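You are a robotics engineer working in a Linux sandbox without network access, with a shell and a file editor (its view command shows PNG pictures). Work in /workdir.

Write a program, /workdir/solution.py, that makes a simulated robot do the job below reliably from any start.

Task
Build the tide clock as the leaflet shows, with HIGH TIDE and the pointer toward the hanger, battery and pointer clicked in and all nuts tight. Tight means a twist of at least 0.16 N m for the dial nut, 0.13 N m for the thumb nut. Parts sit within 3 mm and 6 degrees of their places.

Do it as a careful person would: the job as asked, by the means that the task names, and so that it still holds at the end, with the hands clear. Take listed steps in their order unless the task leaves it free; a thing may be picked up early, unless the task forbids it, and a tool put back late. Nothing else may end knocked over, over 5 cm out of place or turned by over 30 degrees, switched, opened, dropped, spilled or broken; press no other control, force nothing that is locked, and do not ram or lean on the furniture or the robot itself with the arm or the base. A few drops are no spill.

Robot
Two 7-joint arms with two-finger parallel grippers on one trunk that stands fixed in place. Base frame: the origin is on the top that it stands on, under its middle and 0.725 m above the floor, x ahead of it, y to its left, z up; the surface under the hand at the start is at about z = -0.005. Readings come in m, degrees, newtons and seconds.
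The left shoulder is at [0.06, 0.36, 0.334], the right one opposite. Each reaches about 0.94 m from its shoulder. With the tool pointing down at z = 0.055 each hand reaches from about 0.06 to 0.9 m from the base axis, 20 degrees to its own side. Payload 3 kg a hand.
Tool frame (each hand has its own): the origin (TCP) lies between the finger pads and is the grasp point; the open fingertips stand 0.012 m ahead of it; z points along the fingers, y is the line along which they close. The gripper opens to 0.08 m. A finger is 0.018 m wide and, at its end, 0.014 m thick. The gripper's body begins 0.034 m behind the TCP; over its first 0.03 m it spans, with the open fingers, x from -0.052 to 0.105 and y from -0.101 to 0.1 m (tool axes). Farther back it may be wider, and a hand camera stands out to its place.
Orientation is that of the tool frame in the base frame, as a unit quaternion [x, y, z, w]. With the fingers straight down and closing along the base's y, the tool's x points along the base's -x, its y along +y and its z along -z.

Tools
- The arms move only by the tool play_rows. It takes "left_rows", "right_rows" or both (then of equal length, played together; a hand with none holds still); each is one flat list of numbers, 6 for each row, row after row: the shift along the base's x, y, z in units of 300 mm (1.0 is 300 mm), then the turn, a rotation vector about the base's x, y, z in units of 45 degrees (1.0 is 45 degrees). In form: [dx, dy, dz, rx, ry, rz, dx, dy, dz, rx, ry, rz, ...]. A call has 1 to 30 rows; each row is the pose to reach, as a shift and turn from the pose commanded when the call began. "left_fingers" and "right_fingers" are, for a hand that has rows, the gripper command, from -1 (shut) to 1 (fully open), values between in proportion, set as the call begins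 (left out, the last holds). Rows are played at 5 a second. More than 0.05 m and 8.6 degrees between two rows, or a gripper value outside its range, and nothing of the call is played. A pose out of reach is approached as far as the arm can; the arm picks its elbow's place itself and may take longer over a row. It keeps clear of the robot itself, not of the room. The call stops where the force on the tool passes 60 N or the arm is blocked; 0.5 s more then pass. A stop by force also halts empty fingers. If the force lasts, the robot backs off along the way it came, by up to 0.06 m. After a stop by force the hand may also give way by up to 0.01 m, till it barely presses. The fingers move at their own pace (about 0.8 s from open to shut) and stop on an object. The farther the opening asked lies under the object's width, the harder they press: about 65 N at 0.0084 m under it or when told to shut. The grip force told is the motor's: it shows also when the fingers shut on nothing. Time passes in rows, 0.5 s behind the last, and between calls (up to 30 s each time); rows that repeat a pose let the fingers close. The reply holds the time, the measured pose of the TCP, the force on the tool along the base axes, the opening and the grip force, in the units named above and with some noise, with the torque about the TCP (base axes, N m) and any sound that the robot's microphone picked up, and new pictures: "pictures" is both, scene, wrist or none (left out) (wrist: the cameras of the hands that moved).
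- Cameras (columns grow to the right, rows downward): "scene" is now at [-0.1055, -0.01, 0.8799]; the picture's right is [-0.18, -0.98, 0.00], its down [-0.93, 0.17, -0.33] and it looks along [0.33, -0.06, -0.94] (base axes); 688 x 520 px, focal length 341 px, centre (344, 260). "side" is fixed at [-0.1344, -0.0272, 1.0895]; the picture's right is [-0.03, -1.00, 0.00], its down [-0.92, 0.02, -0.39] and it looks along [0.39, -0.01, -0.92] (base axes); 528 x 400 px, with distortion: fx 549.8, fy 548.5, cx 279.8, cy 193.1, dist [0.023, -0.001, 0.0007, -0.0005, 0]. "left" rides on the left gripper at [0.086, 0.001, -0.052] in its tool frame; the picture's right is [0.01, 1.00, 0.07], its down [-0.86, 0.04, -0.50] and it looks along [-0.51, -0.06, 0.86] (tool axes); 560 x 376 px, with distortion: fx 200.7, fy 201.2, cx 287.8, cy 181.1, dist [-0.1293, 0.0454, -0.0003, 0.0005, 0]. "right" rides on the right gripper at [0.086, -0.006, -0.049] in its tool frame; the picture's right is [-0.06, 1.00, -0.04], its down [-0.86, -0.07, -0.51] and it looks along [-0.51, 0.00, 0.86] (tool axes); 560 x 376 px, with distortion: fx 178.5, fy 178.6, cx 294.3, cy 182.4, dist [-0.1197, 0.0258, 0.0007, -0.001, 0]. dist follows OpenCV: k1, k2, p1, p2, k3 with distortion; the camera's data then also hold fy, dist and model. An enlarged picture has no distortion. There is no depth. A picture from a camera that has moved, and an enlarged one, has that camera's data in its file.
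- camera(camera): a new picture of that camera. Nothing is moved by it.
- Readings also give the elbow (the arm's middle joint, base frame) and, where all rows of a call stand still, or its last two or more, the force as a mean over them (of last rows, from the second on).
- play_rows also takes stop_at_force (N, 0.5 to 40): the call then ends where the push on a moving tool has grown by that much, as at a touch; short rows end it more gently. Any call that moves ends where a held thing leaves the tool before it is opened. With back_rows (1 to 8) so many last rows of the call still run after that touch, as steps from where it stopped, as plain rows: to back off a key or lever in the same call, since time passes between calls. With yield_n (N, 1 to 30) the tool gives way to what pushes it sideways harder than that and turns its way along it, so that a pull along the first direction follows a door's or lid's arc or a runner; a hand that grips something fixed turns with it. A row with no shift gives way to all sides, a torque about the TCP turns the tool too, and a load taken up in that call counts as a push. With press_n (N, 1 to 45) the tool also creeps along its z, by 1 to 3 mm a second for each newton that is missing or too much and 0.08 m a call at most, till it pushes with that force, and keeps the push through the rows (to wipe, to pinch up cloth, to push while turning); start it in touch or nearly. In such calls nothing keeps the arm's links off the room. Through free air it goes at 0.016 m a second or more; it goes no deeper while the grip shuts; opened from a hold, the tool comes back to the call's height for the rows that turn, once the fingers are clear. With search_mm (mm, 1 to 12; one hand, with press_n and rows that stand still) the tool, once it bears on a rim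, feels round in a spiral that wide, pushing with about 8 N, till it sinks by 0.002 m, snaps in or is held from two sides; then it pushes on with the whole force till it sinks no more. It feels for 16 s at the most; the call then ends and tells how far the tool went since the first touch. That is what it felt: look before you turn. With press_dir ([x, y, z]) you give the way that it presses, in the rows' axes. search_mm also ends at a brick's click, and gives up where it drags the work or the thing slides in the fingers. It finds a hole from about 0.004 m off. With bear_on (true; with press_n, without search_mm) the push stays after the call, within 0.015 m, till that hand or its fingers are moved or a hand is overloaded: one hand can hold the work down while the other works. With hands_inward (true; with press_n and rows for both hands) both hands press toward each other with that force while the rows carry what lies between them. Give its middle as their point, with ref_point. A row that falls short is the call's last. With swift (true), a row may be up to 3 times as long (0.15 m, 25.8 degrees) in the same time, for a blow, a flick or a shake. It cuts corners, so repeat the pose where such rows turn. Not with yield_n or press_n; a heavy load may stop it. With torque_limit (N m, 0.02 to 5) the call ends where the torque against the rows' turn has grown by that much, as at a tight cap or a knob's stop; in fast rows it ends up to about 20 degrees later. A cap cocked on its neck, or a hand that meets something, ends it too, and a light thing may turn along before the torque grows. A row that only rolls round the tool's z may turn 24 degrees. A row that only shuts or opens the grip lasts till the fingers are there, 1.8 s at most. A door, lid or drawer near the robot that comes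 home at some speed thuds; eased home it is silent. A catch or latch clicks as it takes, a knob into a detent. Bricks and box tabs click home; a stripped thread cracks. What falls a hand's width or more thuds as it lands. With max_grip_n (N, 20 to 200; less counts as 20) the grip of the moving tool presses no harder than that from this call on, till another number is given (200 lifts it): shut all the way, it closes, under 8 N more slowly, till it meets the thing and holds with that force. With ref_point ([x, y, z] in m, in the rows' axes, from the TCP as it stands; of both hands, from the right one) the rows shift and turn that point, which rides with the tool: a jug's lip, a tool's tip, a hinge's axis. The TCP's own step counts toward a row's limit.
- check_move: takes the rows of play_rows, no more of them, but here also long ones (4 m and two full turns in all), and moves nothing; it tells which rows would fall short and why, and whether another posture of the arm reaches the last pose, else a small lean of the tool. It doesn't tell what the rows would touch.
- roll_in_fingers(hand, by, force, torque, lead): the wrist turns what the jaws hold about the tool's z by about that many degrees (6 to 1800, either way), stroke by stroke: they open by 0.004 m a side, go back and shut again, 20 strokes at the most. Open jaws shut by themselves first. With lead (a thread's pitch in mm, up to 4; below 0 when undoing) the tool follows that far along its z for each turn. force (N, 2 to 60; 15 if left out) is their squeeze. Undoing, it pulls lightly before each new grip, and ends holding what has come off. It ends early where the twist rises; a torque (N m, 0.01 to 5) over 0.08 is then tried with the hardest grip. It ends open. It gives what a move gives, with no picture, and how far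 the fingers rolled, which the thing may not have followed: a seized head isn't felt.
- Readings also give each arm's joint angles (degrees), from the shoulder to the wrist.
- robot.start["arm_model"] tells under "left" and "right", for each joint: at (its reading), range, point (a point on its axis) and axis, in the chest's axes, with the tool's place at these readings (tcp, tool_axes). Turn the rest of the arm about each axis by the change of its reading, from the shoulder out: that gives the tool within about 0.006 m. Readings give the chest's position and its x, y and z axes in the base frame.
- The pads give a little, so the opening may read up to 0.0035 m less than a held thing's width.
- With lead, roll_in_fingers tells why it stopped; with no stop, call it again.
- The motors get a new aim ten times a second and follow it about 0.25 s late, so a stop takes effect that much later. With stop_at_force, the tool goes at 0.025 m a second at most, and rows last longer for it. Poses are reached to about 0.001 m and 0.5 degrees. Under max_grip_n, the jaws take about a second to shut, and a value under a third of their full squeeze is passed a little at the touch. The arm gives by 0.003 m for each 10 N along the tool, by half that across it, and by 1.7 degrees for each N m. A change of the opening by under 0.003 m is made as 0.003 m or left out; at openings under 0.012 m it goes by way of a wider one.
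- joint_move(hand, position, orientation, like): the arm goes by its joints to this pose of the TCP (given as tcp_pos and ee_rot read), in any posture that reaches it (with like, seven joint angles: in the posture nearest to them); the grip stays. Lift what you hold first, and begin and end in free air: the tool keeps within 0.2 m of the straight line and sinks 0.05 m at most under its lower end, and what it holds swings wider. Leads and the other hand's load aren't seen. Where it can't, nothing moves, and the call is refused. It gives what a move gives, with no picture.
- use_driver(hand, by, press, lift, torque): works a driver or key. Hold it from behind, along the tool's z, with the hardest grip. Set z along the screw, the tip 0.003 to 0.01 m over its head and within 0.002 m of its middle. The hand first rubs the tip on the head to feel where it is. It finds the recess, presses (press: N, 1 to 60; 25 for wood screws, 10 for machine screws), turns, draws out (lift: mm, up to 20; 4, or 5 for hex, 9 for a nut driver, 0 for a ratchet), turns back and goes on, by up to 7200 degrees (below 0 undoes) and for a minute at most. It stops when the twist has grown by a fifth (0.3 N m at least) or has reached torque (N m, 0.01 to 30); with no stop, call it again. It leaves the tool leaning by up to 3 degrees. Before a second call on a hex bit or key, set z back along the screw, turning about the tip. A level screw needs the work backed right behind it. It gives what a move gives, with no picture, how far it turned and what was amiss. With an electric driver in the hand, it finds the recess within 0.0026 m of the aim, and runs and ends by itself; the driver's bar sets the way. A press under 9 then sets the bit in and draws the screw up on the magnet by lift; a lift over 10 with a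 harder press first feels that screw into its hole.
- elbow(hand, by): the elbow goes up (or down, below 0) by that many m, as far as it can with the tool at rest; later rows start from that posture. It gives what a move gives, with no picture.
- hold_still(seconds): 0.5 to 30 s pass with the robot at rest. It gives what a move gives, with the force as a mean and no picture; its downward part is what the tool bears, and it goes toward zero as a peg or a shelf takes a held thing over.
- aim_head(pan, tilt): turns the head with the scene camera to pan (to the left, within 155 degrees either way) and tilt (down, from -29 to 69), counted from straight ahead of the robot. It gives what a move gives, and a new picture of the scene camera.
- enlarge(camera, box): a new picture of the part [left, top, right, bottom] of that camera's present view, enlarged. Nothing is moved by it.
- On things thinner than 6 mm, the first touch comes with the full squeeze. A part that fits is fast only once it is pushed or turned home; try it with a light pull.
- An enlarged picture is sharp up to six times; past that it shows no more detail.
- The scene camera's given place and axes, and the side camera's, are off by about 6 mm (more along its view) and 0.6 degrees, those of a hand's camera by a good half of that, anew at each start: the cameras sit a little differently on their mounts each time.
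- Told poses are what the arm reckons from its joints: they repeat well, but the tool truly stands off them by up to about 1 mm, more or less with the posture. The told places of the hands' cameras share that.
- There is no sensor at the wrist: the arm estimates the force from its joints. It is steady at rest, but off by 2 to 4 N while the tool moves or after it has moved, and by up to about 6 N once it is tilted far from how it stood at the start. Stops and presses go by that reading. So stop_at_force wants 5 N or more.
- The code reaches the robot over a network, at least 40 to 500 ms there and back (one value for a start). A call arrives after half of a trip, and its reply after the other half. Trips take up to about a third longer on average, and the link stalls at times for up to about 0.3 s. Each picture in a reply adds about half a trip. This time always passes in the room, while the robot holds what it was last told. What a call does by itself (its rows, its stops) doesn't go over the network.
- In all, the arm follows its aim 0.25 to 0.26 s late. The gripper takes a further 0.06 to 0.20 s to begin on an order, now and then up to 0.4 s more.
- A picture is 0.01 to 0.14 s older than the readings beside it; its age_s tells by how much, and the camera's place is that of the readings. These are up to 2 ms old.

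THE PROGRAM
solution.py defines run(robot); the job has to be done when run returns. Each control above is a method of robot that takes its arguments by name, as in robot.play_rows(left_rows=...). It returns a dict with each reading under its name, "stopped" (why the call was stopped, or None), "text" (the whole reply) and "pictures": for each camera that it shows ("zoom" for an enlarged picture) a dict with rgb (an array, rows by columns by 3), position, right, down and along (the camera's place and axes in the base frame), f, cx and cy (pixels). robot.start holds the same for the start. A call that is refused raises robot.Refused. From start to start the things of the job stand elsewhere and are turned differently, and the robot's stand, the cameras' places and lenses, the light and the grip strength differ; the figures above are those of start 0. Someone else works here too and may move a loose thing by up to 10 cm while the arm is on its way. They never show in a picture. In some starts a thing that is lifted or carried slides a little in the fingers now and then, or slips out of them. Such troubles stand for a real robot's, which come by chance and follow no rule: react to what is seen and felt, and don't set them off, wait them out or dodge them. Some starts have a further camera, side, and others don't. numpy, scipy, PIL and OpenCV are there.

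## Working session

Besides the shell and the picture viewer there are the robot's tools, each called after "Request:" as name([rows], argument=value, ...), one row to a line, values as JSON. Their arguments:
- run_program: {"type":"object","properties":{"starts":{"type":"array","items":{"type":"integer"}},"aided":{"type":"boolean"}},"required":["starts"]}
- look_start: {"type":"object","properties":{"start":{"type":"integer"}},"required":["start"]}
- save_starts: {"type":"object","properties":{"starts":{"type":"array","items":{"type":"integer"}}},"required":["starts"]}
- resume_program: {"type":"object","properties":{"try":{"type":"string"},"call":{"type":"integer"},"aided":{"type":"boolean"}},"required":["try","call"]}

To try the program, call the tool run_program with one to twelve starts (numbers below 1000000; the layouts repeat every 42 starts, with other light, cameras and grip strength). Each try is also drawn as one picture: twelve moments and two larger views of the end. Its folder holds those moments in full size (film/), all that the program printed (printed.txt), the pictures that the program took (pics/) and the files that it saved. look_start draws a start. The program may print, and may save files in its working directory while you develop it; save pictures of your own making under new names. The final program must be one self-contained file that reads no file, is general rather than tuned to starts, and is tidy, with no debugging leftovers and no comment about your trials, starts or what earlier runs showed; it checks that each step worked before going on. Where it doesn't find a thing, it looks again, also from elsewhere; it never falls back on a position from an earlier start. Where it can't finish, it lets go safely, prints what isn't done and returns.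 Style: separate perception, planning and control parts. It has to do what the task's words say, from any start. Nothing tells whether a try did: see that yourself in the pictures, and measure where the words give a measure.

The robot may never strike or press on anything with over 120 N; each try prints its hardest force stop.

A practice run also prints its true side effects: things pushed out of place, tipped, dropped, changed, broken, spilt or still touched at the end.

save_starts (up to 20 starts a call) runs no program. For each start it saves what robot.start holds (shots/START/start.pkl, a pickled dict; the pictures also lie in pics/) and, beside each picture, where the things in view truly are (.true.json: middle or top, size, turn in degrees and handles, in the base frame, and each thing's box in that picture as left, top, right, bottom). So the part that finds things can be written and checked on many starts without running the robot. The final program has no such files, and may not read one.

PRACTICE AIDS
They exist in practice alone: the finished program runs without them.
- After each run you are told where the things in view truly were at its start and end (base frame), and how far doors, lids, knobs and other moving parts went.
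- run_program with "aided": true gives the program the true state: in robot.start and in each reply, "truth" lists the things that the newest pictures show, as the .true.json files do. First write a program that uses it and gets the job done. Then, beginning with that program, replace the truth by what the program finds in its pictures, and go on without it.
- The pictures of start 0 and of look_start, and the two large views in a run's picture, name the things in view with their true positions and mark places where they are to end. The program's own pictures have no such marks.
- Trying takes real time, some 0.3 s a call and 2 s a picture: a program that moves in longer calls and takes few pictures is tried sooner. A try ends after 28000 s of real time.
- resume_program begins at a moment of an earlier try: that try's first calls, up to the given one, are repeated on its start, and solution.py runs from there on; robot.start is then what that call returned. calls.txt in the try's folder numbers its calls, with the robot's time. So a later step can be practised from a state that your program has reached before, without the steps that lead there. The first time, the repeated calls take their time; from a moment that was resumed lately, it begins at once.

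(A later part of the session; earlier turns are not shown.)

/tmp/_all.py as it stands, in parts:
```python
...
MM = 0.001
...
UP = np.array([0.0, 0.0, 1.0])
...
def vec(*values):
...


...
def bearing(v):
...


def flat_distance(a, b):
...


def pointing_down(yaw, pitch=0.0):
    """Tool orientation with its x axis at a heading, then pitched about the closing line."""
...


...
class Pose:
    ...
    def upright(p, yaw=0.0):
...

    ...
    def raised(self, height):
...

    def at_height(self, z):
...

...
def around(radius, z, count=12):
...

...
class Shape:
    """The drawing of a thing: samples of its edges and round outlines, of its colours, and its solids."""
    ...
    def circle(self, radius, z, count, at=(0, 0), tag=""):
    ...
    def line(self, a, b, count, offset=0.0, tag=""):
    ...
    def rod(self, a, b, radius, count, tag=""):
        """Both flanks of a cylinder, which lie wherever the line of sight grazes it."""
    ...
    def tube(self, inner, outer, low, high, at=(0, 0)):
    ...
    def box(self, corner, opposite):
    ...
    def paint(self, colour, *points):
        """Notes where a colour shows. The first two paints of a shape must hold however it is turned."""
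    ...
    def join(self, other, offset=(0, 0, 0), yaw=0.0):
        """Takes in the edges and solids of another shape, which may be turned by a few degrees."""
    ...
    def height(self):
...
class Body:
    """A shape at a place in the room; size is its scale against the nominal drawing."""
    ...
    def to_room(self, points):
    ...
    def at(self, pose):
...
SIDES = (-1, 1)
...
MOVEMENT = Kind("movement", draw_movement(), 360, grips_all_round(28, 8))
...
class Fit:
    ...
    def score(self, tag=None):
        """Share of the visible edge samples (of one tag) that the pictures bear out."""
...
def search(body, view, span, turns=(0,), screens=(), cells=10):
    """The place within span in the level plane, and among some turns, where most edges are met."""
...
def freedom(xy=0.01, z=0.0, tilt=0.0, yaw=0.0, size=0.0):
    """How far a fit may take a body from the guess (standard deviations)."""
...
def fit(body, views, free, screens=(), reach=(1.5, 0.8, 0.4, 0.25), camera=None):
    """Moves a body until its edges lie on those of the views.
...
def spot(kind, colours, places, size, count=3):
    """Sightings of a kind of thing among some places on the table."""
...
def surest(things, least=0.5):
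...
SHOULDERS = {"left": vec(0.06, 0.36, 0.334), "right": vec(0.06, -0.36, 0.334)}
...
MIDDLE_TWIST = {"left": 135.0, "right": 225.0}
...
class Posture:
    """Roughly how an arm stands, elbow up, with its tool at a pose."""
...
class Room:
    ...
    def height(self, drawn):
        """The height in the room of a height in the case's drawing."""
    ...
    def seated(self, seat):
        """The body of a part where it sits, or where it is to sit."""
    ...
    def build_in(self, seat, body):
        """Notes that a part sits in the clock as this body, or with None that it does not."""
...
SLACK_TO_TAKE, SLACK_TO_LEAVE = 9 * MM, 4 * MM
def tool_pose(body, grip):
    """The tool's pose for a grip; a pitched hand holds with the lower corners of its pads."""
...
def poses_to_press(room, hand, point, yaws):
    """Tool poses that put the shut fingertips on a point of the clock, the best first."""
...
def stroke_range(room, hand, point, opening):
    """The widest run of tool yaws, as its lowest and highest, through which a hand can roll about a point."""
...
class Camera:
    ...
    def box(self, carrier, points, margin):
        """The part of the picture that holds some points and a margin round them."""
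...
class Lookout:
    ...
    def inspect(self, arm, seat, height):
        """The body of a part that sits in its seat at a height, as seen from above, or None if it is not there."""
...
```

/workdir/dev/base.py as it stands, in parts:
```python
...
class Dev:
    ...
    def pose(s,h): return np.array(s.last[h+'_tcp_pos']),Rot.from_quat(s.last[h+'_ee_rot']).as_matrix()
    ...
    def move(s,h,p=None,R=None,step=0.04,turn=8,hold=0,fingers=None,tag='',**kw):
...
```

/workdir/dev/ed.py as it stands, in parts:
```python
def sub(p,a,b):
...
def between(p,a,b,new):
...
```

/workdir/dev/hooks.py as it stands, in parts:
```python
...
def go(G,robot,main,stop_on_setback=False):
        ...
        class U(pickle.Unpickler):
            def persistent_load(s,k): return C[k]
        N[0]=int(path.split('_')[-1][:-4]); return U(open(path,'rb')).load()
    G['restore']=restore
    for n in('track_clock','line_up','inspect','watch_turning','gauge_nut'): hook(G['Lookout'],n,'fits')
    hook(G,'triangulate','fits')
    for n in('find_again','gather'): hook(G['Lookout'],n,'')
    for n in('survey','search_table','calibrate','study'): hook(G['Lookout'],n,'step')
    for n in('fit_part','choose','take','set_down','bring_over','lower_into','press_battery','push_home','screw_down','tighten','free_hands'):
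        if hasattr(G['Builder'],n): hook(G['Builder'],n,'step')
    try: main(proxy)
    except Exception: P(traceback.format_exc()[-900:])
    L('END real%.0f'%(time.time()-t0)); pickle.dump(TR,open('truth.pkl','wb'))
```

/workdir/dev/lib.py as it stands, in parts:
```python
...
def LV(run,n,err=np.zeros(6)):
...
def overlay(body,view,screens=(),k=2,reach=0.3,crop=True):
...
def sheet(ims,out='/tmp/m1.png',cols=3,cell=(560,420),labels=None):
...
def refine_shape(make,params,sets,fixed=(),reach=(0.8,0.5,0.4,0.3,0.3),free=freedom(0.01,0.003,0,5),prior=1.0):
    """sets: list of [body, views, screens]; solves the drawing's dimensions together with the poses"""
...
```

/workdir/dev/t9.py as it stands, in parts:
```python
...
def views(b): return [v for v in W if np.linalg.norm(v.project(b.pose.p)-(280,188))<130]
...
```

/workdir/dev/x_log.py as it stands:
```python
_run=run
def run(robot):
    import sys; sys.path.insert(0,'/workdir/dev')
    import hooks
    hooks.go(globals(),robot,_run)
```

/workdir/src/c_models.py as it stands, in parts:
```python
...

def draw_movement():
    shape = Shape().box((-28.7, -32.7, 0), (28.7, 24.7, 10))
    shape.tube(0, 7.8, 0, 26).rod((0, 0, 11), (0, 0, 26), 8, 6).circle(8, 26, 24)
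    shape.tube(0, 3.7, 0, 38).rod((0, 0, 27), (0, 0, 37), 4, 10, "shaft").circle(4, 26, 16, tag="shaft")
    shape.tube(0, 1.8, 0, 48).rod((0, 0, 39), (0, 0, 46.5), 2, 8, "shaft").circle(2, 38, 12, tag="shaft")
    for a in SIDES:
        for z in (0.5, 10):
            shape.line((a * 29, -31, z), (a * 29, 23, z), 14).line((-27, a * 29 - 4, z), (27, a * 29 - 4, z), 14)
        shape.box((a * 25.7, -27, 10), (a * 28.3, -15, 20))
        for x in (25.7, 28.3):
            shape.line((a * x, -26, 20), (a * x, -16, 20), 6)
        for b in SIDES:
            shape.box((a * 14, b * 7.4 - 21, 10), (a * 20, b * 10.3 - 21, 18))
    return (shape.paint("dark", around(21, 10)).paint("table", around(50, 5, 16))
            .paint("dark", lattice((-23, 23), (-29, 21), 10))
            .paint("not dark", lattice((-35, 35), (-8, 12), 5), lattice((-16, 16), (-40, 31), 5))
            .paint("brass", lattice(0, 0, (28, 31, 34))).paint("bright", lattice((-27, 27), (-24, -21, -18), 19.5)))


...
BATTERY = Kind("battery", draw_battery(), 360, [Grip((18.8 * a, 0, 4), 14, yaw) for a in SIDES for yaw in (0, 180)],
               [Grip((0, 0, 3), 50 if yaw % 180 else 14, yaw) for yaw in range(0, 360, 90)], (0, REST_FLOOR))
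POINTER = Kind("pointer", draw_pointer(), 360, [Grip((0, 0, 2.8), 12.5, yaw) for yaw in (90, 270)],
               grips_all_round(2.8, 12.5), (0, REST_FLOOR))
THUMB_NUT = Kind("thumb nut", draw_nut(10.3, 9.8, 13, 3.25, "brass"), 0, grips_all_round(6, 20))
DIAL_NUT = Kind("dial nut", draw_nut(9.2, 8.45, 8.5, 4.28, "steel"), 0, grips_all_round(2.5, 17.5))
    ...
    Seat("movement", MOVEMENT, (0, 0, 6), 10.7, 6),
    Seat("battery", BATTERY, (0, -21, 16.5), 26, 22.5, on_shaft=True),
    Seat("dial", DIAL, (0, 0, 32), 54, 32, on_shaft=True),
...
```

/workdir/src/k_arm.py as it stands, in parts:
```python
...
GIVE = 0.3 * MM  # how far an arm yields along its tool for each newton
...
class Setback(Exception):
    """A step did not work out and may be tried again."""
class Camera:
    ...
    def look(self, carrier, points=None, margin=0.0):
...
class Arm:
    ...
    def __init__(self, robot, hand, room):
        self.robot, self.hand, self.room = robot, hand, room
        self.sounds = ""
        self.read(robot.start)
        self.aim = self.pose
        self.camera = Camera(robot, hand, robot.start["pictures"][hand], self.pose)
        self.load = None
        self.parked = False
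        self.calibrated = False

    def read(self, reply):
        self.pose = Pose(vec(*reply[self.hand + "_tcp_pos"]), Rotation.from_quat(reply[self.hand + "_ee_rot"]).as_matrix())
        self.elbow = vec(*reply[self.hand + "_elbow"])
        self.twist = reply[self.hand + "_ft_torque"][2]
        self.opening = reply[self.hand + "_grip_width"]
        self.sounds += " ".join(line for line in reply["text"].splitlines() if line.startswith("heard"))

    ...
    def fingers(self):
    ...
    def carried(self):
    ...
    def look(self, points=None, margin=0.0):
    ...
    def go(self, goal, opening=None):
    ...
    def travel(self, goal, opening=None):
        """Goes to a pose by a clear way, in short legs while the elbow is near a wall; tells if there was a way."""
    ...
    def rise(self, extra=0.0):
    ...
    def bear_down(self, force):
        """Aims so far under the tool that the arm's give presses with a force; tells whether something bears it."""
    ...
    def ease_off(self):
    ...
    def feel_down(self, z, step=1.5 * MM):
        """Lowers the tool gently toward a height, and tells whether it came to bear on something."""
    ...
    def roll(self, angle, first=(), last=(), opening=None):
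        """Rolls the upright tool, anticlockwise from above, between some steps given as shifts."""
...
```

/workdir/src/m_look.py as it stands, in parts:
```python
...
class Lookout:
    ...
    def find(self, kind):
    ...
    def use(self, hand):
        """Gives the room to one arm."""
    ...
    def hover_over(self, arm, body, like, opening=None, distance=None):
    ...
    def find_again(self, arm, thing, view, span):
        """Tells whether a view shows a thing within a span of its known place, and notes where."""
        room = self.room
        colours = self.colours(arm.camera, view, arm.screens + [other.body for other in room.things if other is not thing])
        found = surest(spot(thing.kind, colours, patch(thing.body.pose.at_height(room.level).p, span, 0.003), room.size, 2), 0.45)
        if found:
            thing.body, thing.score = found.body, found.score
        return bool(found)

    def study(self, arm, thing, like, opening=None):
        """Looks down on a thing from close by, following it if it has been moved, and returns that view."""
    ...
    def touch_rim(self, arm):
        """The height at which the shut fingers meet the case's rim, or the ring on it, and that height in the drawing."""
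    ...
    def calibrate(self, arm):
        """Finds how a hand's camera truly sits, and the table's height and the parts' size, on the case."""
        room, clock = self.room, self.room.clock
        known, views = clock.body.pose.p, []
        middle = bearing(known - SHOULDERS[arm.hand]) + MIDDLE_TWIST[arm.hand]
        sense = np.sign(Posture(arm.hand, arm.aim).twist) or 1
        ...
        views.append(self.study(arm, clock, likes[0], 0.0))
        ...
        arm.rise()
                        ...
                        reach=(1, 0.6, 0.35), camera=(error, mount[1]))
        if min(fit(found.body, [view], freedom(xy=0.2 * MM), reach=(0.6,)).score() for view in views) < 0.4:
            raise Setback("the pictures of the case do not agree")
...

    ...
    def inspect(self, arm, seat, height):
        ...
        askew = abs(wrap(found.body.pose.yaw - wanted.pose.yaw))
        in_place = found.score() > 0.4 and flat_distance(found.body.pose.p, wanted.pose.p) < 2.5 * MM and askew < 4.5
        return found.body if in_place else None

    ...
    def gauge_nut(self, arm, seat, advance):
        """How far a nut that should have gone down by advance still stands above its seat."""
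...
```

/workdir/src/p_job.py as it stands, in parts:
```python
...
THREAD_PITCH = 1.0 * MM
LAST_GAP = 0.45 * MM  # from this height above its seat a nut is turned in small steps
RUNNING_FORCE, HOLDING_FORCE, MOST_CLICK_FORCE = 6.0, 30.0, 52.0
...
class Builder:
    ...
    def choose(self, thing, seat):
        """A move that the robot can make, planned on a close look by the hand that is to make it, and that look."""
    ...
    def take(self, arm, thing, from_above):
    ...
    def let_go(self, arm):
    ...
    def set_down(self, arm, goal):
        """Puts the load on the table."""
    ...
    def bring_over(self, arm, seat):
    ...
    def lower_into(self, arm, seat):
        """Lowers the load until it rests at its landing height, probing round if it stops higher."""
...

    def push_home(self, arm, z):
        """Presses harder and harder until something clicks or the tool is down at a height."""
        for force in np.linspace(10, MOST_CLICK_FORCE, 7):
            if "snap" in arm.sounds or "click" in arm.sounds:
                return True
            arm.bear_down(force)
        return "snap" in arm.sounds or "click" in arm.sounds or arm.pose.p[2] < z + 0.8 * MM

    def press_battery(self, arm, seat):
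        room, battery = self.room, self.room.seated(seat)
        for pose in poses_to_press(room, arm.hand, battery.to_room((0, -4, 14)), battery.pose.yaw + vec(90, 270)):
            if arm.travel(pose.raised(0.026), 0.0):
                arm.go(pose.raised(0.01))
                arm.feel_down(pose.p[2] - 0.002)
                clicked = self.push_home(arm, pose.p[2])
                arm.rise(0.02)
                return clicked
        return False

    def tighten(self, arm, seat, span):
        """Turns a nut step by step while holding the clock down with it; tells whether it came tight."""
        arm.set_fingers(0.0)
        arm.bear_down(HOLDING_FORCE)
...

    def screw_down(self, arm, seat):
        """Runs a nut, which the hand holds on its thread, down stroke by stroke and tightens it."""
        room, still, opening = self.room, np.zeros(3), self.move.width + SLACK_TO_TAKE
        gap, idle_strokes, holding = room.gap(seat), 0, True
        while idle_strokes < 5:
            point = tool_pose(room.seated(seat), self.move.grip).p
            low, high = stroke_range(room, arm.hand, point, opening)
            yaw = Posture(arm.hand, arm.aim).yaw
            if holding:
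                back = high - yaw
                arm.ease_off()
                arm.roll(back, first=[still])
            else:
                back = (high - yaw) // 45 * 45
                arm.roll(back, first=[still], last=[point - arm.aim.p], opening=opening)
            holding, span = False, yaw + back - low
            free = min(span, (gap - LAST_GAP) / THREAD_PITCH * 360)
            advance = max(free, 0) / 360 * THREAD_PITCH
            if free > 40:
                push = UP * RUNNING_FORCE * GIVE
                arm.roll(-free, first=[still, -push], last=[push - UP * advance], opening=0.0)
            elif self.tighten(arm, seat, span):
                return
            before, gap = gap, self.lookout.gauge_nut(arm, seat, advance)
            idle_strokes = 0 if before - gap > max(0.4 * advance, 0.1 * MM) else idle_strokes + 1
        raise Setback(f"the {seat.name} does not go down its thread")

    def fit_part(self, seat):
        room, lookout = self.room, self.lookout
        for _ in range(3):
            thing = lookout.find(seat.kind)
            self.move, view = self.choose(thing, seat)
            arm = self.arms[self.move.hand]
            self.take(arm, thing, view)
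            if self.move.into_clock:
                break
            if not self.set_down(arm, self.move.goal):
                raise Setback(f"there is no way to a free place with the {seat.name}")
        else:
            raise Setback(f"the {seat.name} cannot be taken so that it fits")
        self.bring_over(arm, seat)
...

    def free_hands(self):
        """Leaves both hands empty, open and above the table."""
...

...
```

View /tmp/m1.png

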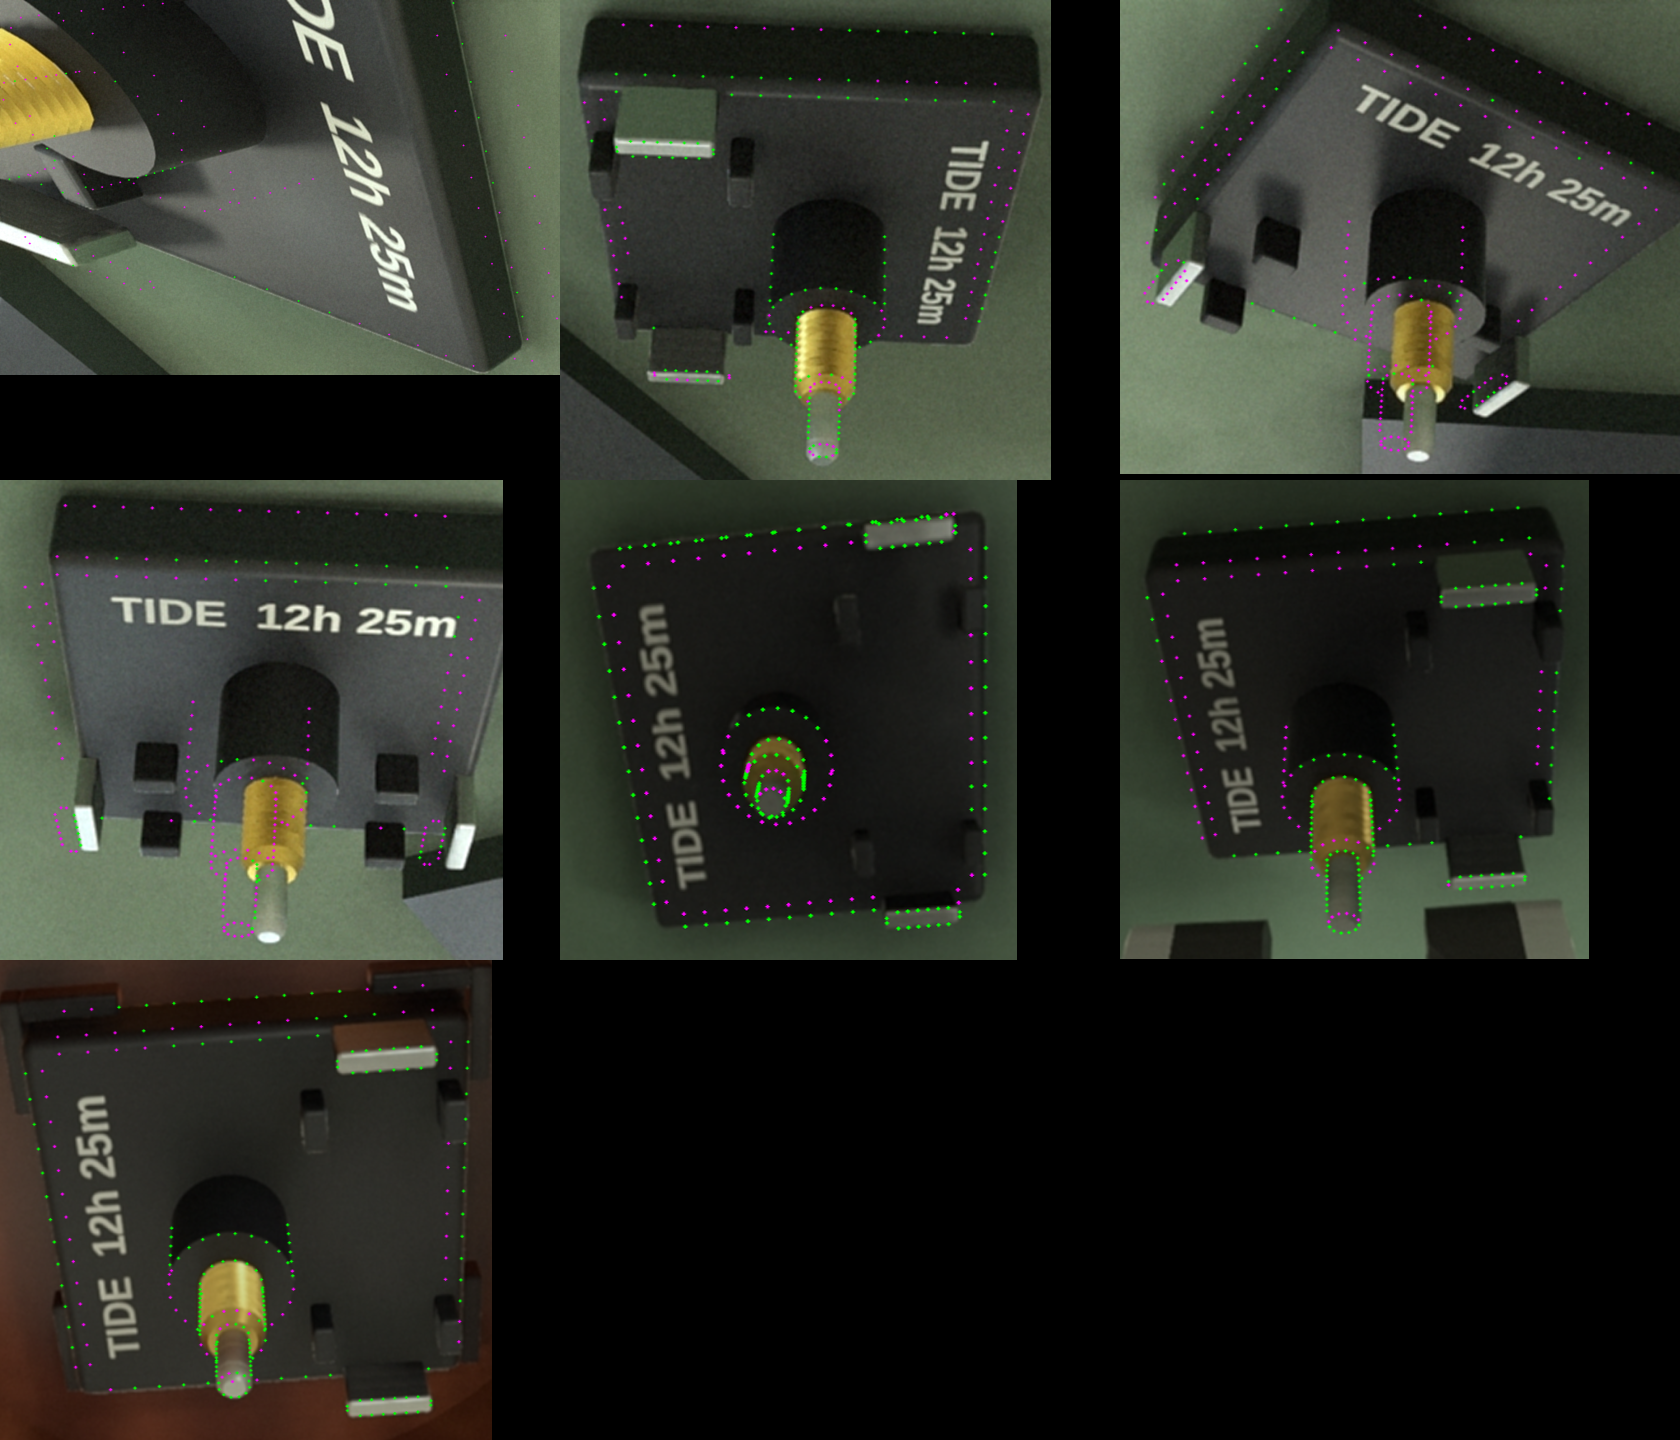

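```bash
cd /workdir/dev && cat > t10.py <<'E'
from t9 import *
import inspect
E2=vec(-.0005,-.0006,-.008,.15,-.38,-.05)
def mov(hx=28.6,yc=-4,z0=0.4,h=10.3,rb=8,zb=26.5,ru=4,zu=37.2,zv=38,rp=2,rt=1.6,zp=48,c0=25.7,c1=28.3,cy=6,cz=20,yb=-21):
    s = Shape().box((-hx+0.3, yc-hx+0.3, 0), (hx-0.3, yc+hx-0.3, h-0.1))
    s.tube(0, rb-.2, 0, zb).rod((0, 0, 12), (0, 0, 25), rb, 6).circle(rb, zb, 24).circle(rb,h+0.4,16)
    s.tube(0, ru-.3, 0, zu).rod((0, 0, 27), (0, 0, 37), ru, 10, "shaft").circle(ru, zb, 16, tag="shaft")
    s.tube(0, rp-.3, 0, zp-1).rod((0, 0, 39), (0, 0, 47), rp, 8, "shaft").circle(rp, zv, 12, tag="shaft").circle(rt,zp,12)
    for a in SIDES:
        for z in (z0, h):
            s.line((a * hx, -31, z), (a * hx, 23, z), 14).line((-27, a * hx + yc, z), (27, a * hx + yc, z), 14)
        s.box((a * (c0+.2), yb-cy+.2, 10), (a * (c1-.2), yb+cy-.2, cz-.1))
        for x in (c0,c1): s.line((a * x, -26, cz), (a * x, -16, cz), 6)
        for y in (yb-cy,yb+cy): s.line((a * 26.2, y, cz), (a * 27.8, y, cz), 2)
        for b in SIDES: s.box((a * 14, b * 7.4 - 21, 10), (a * 20, b * 10.3 - 21, 18))
    return s
k,b=[t for t in T if t[0] is MOVEMENT][0]
V=views(b)[1:]; b=b.at(b.pose.at_height(F.body.pose.p[2])); b=fit(search(b,V[1],0.004),V,freedom(.01,.0,0,3),reach=(2,1.5,1,.5)).body
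V2=[LV(24,n,E2) for n in (45,50)]; V3=[LV(24,n,E2) for n in (69,93)]
S=[[b,V],[Body(MOVEMENT.shape,Pose.upright((.312,.0988,-.0078),-59),.9745),V2],[Body(MOVEMENT.shape,Pose.upright((.3889,-.0574,-.002),-133.3),.9745),V3[:1]]]
refine_shape(mov,{k:v.default for k,v in inspect.signature(mov).parameters.items()},S,fixed=('zp',),free=freedom(.01,.001,0,3))
ims=[]
for b,V in S:
    print(b.pose.p,b.pose.yaw)
    for v in V:
        F=fit(b,[v],freedom(yaw=3)); print('   ',(F.body.pose.p-b.pose.p)*1e3,F.score())
        ims.append(overlay(b,v))
sheet(ims,cols=3,cell=(560,480))
E
python t10.py
```

```text
[-0.0001 -0.0007 -0.0063  0.0813  0.1853  0.004 ] 0.8684187381572628
{'hx': 28.67, 'yc': -3.99, 'z0': 0.31, 'h': 10.57, 'rb': 8.16, 'zb': 26.41, 'ru': 4.05, 'zu': 37.2, 'zv': 38.7, 'rp': 2.03, 'rt': 1.32, 'zp': 48.0, 'c0': 25.83, 'c1': 28.58, 'cy': 6.06, 'cz': 20.05, 'yb': -21.06} trust 0.58 rms 0.57
[ 0.2211  0.4394 -0.0084] -120.8370358984722
    [1.2815 2.2118 0.    ] 0.5776303104184135
    [0.0685 0.1271 0.    ] 0.5384709236189282
    [-0.1662 -0.1005  0.    ] 0.6166353805675591
[ 0.312   0.0986 -0.0071] -59.54488441224516
    [ 0.1221 -0.0135  0.    ] 0.6561572343469734
    [-0.1732  0.212   0.    ] 0.6018586276657713
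[ 0.3889 -0.0574 -0.0024] -133.76898130073482
    [ 0.0013 -0.0034  0.    ] 0.7108103492309262
```

```bash
cd /workdir/dev && cat > e.py <<'E'
from ed import *
between('c_models.py','def draw_movement','    return (shape.paint("dark", around(21','''def draw_movement():
    shape = Shape().box((-28.3, -32.3, 0), (28.3, 24.3, 10.4))
    shape.tube(0, 7.8, 0, 26.3).rod((0, 0, 12), (0, 0, 25), 8.1, 6).circle(8.1, 26.3, 24)
    shape.tube(0, 3.7, 0, 37.2).rod((0, 0, 27), (0, 0, 37), 4, 10, "shaft").circle(4, 26.4, 16, tag="shaft")
    shape.tube(0, 1.7, 0, 47).rod((0, 0, 39), (0, 0, 47), 2, 8, "shaft").circle(2, 38.5, 12, tag="shaft")
    for a in SIDES:
        for z in (0.3, 10.5):
            shape.line((a * 28.6, -31, z), (a * 28.6, 23, z), 14).line((-27, a * 28.6 - 4, z), (27, a * 28.6 - 4, z), 14)
        shape.box((a * 26, -26.8, 10), (a * 28.3, -15.2, 19.9))
        for x in (25.8, 28.5):
            shape.line((a * x, -26, 20), (a * x, -16, 20), 6)
        for b in SIDES:
            shape.line((a * 26.2, b * 6 - 21, 20), (a * 27.8, b * 6 - 21, 20), 2)
            shape.box((a * 14, b * 7.4 - 21, 10), (a * 20, b * 10.3 - 21, 18))
''')
sub('c_models.py','(0, -21, 16.5), 26, 22.5','(0, -21, 17.4), 27, 23.3')
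between('m_look.py','        known, views = clock.body.pose.p, []','        if min(fit(found.body, [view]','''        known, spread = clock.body.pose.p, vec(0.003, 0.003, 0.005, 0.4, 0.4, 0.4)

        def refit(body, error, level, free, reach):
            lift = level - body.pose.p[2]
            error = error + np.r_[-lift * arm.camera.mount.R[2], 0, 0, 0]
            return fit(body.at(body.pose.raised(lift)), views, free, reach=reach, camera=(error, spread))

        middle = bearing(known - SHOULDERS[arm.hand]) + MIDDLE_TWIST[arm.hand]
        sense = np.sign(Posture(arm.hand, arm.aim).twist) or 1
        likes = [Pose(known, pointing_down(middle + sense * twist)) for twist in (110, 20, -70, -130)]
        views = [self.study(arm, clock, likes[0], 0.0)]
        seeming, clock.body = clock.body, clock.body.at(clock.body.pose.at_height(room.level))
        for like, distance in zip(likes[1:], (0.16, 0.24, 0.16)):
            if self.hover_over(arm, clock.body, like, distance=distance):
                views.append(arm.look(clock.body.edges, 0.012))
        found = refit(seeming, arm.camera.error, room.level, freedom(z=0.003, yaw=3, size=0.02), (4, 3, 2, 1.2, 0.7))
        clock.body = found.body
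        touched, drawn = self.touch_rim(arm)
        arm.rise()
        views.append(arm.look(clock.body.edges, 0.006))
        for _ in range(2):
            found = refit(found.body, found.camera_error, touched - drawn * found.body.size * MM,
                          freedom(yaw=3, size=0.02), (1, 0.6, 0.35))
''')
sub('m_look.py','''        found = surest(spot(thing.kind, colours, patch''','''        kind = thing.kind if arm.calibrated else replace(thing.kind, heights=(0, -7, 7, -14, 14))
        found = surest(spot(kind, colours, patch''')
sub('m_look.py','< 2.5 * MM and askew','< 3.5 * MM and askew')
between('p_job.py','    def push_home','    def tighten','''    def push_home(self, arm, z):
        """Presses harder and harder until something clicks; else tells whether the tool is down at a height."""
        for force in np.linspace(10, MOST_CLICK_FORCE, 7):
            if arm.heard_click:
                break
            arm.bear_down(force)
        return arm.heard_click or arm.pose.p[2] < z + 0.8 * MM

    def press_in(self, arm, seat):
        """Clicks in a part that lies on its catch, with the tips of the shut fingers."""
        room, part = self.room, self.room.seated(seat)
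        top = part.to_room(vec(0, -4 * (seat.kind is BATTERY), seat.kind.shape.height)) - UP * room.gap(seat)
        for pose in poses_to_press(room, arm.hand, top, part.pose.yaw + vec(90, 270)):
            if arm.travel(pose.raised(0.026), 0.0):
                arm.go(pose.raised(0.01))
                arm.feel_down(pose.p[2] - 0.002)
                clicked = self.push_home(arm, pose.p[2] + 0.7 * MM)
                arm.rise(0.02)
                return clicked
        return False

''')
between('p_job.py','    def screw_down','    def free_hands','''    def screw_down(self, arm, seat):
        """Runs a nut, which sits on its thread, down stroke by stroke; tells whether it came tight."""
        room, still, opening = self.room, np.zeros(3), self.move.width + SLACK_TO_TAKE
        gap, idle_strokes = room.gap(seat), 0
        while idle_strokes < 5:
            point = tool_pose(room.seated(seat), self.move.grip).p
            low, high = stroke_range(room, arm.hand, point, opening)
            if flat_distance(point, arm.aim.p) > 0.01 or arm.aim.p[2] > point[2] + 0.01:
                if not arm.travel(Pose(point, pointing_down(high)).raised(0.02), opening) or arm.feel_down(point[2]):
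                    return False
            yaw = Posture(arm.hand, arm.aim).yaw
            if arm.load:
                back, arm.load = high - yaw, None
                arm.ease_off()
                arm.roll(back, first=[still])
            else:
                back = (high - yaw + 1) // 45 * 45
                arm.roll(back, first=[still], last=[point - arm.aim.p], opening=opening)
            span = yaw + back - low
            free = min(span, (gap - LAST_GAP) / THREAD_PITCH * 360)
            advance = max(free, 0) / 360 * THREAD_PITCH
            if free > 40:
                push = UP * RUNNING_FORCE * GIVE
                arm.roll(-free, first=[still, -push], last=[push - UP * advance], opening=0.0)
            elif self.tighten(arm, seat, span):
                return True
            before, gap = gap, self.lookout.gauge_nut(arm, seat, advance)
            idle_strokes = 0 if before - gap > max(0.4 * advance, 0.1 * MM) else idle_strokes + 1
        return False

    def insert(self, seat):
        """Brings a part from the table to its seat, where the hand keeps hold of it."""
        room = self.room
        for _ in range(3):
            thing = self.lookout.find(seat.kind)
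            self.move, view = self.choose(thing, seat)
            arm = self.arms[self.move.hand]
            self.take(arm, thing, view)
            if self.move.into_clock:
                break
            if not self.set_down(arm, self.move.goal):
                raise Setback(f"there is no way to a free place with the {seat.name}")
        else:
            raise Setback(f"the {seat.name} cannot be taken so that it fits")
        self.bring_over(arm, seat)
        arm.heard_click = False
        self.lower_into(arm, seat)
        part = room.seated(seat)
        room.build_in(seat, part.at(part.pose.at_height(arm.carried.pose.p[2])))

    def fasten(self, arm, seat):
        """Clicks a part in or screws it down, if it needs that, and lets go of it; tells whether it is fast."""
        if seat.kind in (DIAL_NUT, THUMB_NUT):
            fast = self.screw_down(arm, seat)
            self.let_go(arm)
            return fast
        if arm.load:
            if seat.kind is POINTER:
                self.push_home(arm, -math.inf)
            self.let_go(arm)
        return seat.kind not in (BATTERY, POINTER) or arm.heard_click or self.press_in(arm, seat)

    def fit_part(self, seat):
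        room, lookout = self.room, self.lookout
        if seat in room.fitted:
            arm = lookout.use(self.move.hand)
            lookout.study(arm, room.clock, arm.aim)
        else:
            self.insert(seat)
            arm = self.arms[self.move.hand]
        fast = self.fasten(arm, seat)
        room.build_in(seat, lookout.inspect(arm, seat, seat.place[2] if fast else room.fitted[seat][0][2]))
        if seat not in room.fitted or not fast:
            raise Setback(f"the {seat.name} does not sit as it should")

''')
sub('k_arm.py','self.sounds = ""','self.heard_click = False')
sub('k_arm.py','''        self.sounds += " ".join(line for line in reply["text"].splitlines() if line.startswith("heard"))''','''        self.heard_click |= any(line.startswith("heard") and ("snap" in line or "click" in line)
                                for line in reply["text"].splitlines())''')
sub('/workdir/dev/hooks.py',"'press_battery'","'press_in'")
E
python e.py && cd .. && python build.py dev/x_once.py dev/x_log.py && grep -h heard runs/02[04]_start2/{log,calls}.txt | head -5
```

```text
touch t509.3 right [0.3879, -0.0542, 0.052] F [0.1, -0.5, 1.2] T [0.12, 0.03, 0.17] w 0.0109 36.0 heard: snap | stopped in row 11 (right hand): FORCE
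 95  102   . play_ r 3 [372.2 -40.3 35.3] F [-2.0 -2.5 13.2] Tz 0.22 w0.0 q [17, 24, 23, 144, -35, 16, -65] heard: snap
```

Request:
run_program(starts=[2,3,11,12], aided=true)

```text
start 2: the program ran to its end; ended at 57 s after 38 calls; force stops 0; side effects: none; picture: runs/025_start2/film.png
truly, at the start (base frame, m): wooden clock case middle [0.404, -0.071, 0.024], turned -134.0 degrees; clock movement middle [0.309, 0.097, 0.016], turned -59.0 degrees; tide dial middle [0.352, 0.239, -0.002], turned -94.0 degrees; porthole ring middle [0.431, -0.289, 0.001], turned 33.0 degrees; clock battery middle [0.165, 0.15, -0.001], turned -54.0 degrees; dial nut middle [0.309, -0.362, -0.004], turned -18.0 degrees; clock pointer middle [0.255, -0.187, -0.002], turned -139.0 degrees; thumb nut middle [0.249, 0.019, -0.002], turned -95.0 degrees; thumb nut middle [0.208, -0.102, -0.002], turned -155.0 degrees; leaflet middle [0.643, 0.037, 0.13], turned -82.0 degrees
truly, at the end (base frame, m): wooden clock case middle [0.404, -0.071, 0.024], turned -134.0 degrees; clock movement middle [0.309, 0.097, 0.016], turned -59.0 degrees; tide dial middle [0.352, 0.239, -0.002], turned -94.0 degrees; porthole ring middle [0.431, -0.289, 0.001], turned 33.0 degrees; clock battery middle [0.165, 0.15, -0.001], turned -54.0 degrees; dial nut middle [0.309, -0.362, -0.004], turned -18.0 degrees; clock pointer middle [0.255, -0.187, -0.002], turned -139.0 degrees; thumb nut middle [0.249, 0.019, -0.002], turned -95.0 degrees; thumb nut middle [0.208, -0.102, -0.002], turned -155.0 degrees
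[35] Setback: the pictures of the case do not agree
[38] Not done: movement, battery, dial, dial nut, pointer, ring, first thumb nut, second thumb nut

start 3: the program ran to its end; ended at 82 s after 104 calls; force stops 0; side effects: none; picture: runs/025_start3/film.png
truly, at the start (base frame, m): wooden clock case middle [0.39, 0.033, 0.027], turned -7.0 degrees; clock movement middle [0.1, 0.186, 0.018], turned -112.0 degrees; tide dial middle [0.387, 0.295, -0.001], turned -178.0 degrees; porthole ring middle [0.39, -0.204, 0.003], turned 170.0 degrees; clock battery middle [0.268, 0.244, 0.0], turned -90.0 degrees; dial nut middle [0.163, -0.256, -0.002], turned 17.0 degrees; clock pointer middle [0.325, -0.375, 0.0], turned -162.0 degrees; thumb nut middle [0.218, -0.032, 0.0], turned 66.0 degrees; thumb nut middle [0.235, 0.119, 0.0], turned -59.0 degrees; leaflet middle [0.638, 0.003, 0.12], turned -91.0 degrees
truly, at the end (base frame, m): wooden clock case middle [0.39, 0.033, 0.027], turned -7.0 degrees; clock movement middle [0.1, 0.186, 0.018], turned -112.0 degrees; tide dial middle [0.387, 0.295, -0.001], turned -178.0 degrees; porthole ring middle [0.39, -0.204, 0.003], turned 170.0 degrees; clock battery middle [0.268, 0.244, 0.0], turned -90.0 degrees; dial nut middle [0.163, -0.256, -0.002], turned 17.0 degrees; clock pointer middle [0.325, -0.375, 0.0], turned -162.0 degrees; thumb nut middle [0.218, -0.032, 0.0], turned 66.0 degrees; thumb nut middle [0.235, 0.119, 0.0], turned -59.0 degrees
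[98] Setback: there is no way to the movement
[104] Not done: movement, battery, dial, dial nut, pointer, ring, first thumb nut, second thumb nut

start 11: the program ran to its end; ended at 54 s after 34 calls; force stops 1, the hardest at 149 N; side effects: none; picture: runs/025_start11/film.png
truly, at the start (base frame, m): wooden clock case middle [0.377, -0.006, 0.026], turned 91.0 degrees; clock movement middle [0.181, 0.13, 0.016], turned 58.0 degrees; tide dial middle [0.391, -0.227, -0.003], turned 88.0 degrees; porthole ring middle [0.492, 0.249, 0.001], turned 8.0 degrees; clock battery middle [0.256, -0.221, -0.002], turned -36.0 degrees; dial nut middle [0.36, -0.505, -0.005], turned 30.0 degrees; clock pointer middle [0.347, 0.177, -0.003], turned -174.0 degrees; thumb nut middle [0.265, -0.391, -0.003], turned 23.0 degrees; thumb nut middle [0.531, -0.356, -0.003], turned -68.0 degrees; leaflet middle [0.65, -0.086, 0.128], turned -91.0 degrees
truly, at the end (base frame, m): wooden clock case middle [0.377, -0.006, 0.026], turned 91.0 degrees; clock movement middle [0.181, 0.13, 0.016], turned 58.0 degrees; tide dial middle [0.391, -0.227, -0.003], turned 88.0 degrees; porthole ring middle [0.492, 0.249, 0.001], turned 8.0 degrees; clock battery middle [0.256, -0.221, -0.002], turned -36.0 degrees; dial nut middle [0.36, -0.505, -0.005], turned 30.0 degrees; clock pointer middle [0.347, 0.177, -0.003], turned -174.0 degrees; thumb nut middle [0.265, -0.391, -0.003], turned 23.0 degrees; thumb nut middle [0.531, -0.356, -0.003], turned -68.0 degrees
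[31] Setback: the right hand did not get through: stopped in row 14 (right hand): the force on the tool passed its limit at 149 N (the readings are from after the stop); the commanded pose is now the measured one
[34] Not done: movement, battery, dial, dial nut, pointer, ring, first thumb nut, second thumb nut

start 12: the program ran to its end; ended at 238 s after 157 calls; force stops 0; side effects: none; picture: runs/025_start12/film.png
truly, at the start (base frame, m): wooden clock case middle [0.401, 0.068, 0.027], turned -123.0 degrees; clock movement middle [0.207, -0.089, 0.018], turned 54.0 degrees; tide dial middle [0.448, -0.334, 0.0], turned -164.0 degrees; porthole ring middle [0.415, 0.32, 0.003], turned 178.0 degrees; clock battery middle [0.201, 0.198, 0.001], turned -103.0 degrees; dial nut middle [0.182, -0.223, -0.002], turned 108.0 degrees; clock pointer middle [0.263, -0.399, 0.0], turned -147.0 degrees; thumb nut middle [0.457, -0.148, 0.0], turned -17.0 degrees; thumb nut middle [0.276, -0.257, 0.0], turned 126.0 degrees; leaflet middle [0.646, 0.01, 0.134], turned -90.0 degrees
truly, at the end (base frame, m): wooden clock case middle [0.401, 0.068, 0.027], turned -123.0 degrees; clock movement middle [0.381, 0.081, 0.024], turned -123.0 degrees; tide dial middle [0.328, -0.11, 0.0], turned -137.0 degrees; porthole ring middle [0.415, 0.32, 0.003], turned 178.0 degrees; clock battery middle [0.367, 0.09, 0.019], turned -123.0 degrees; dial nut middle [0.182, -0.223, -0.002], turned 108.0 degrees; clock pointer middle [0.263, -0.399, 0.0], turned -147.0 degrees; thumb nut middle [0.457, -0.148, 0.0], turned -17.0 degrees; thumb nut middle [0.276, -0.257, 0.0], turned 126.0 degrees
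[146] Setback: the clock is not under the hand
[157] Not done: dial, dial nut, pointer, ring, first thumb nut, second thumb nut
```

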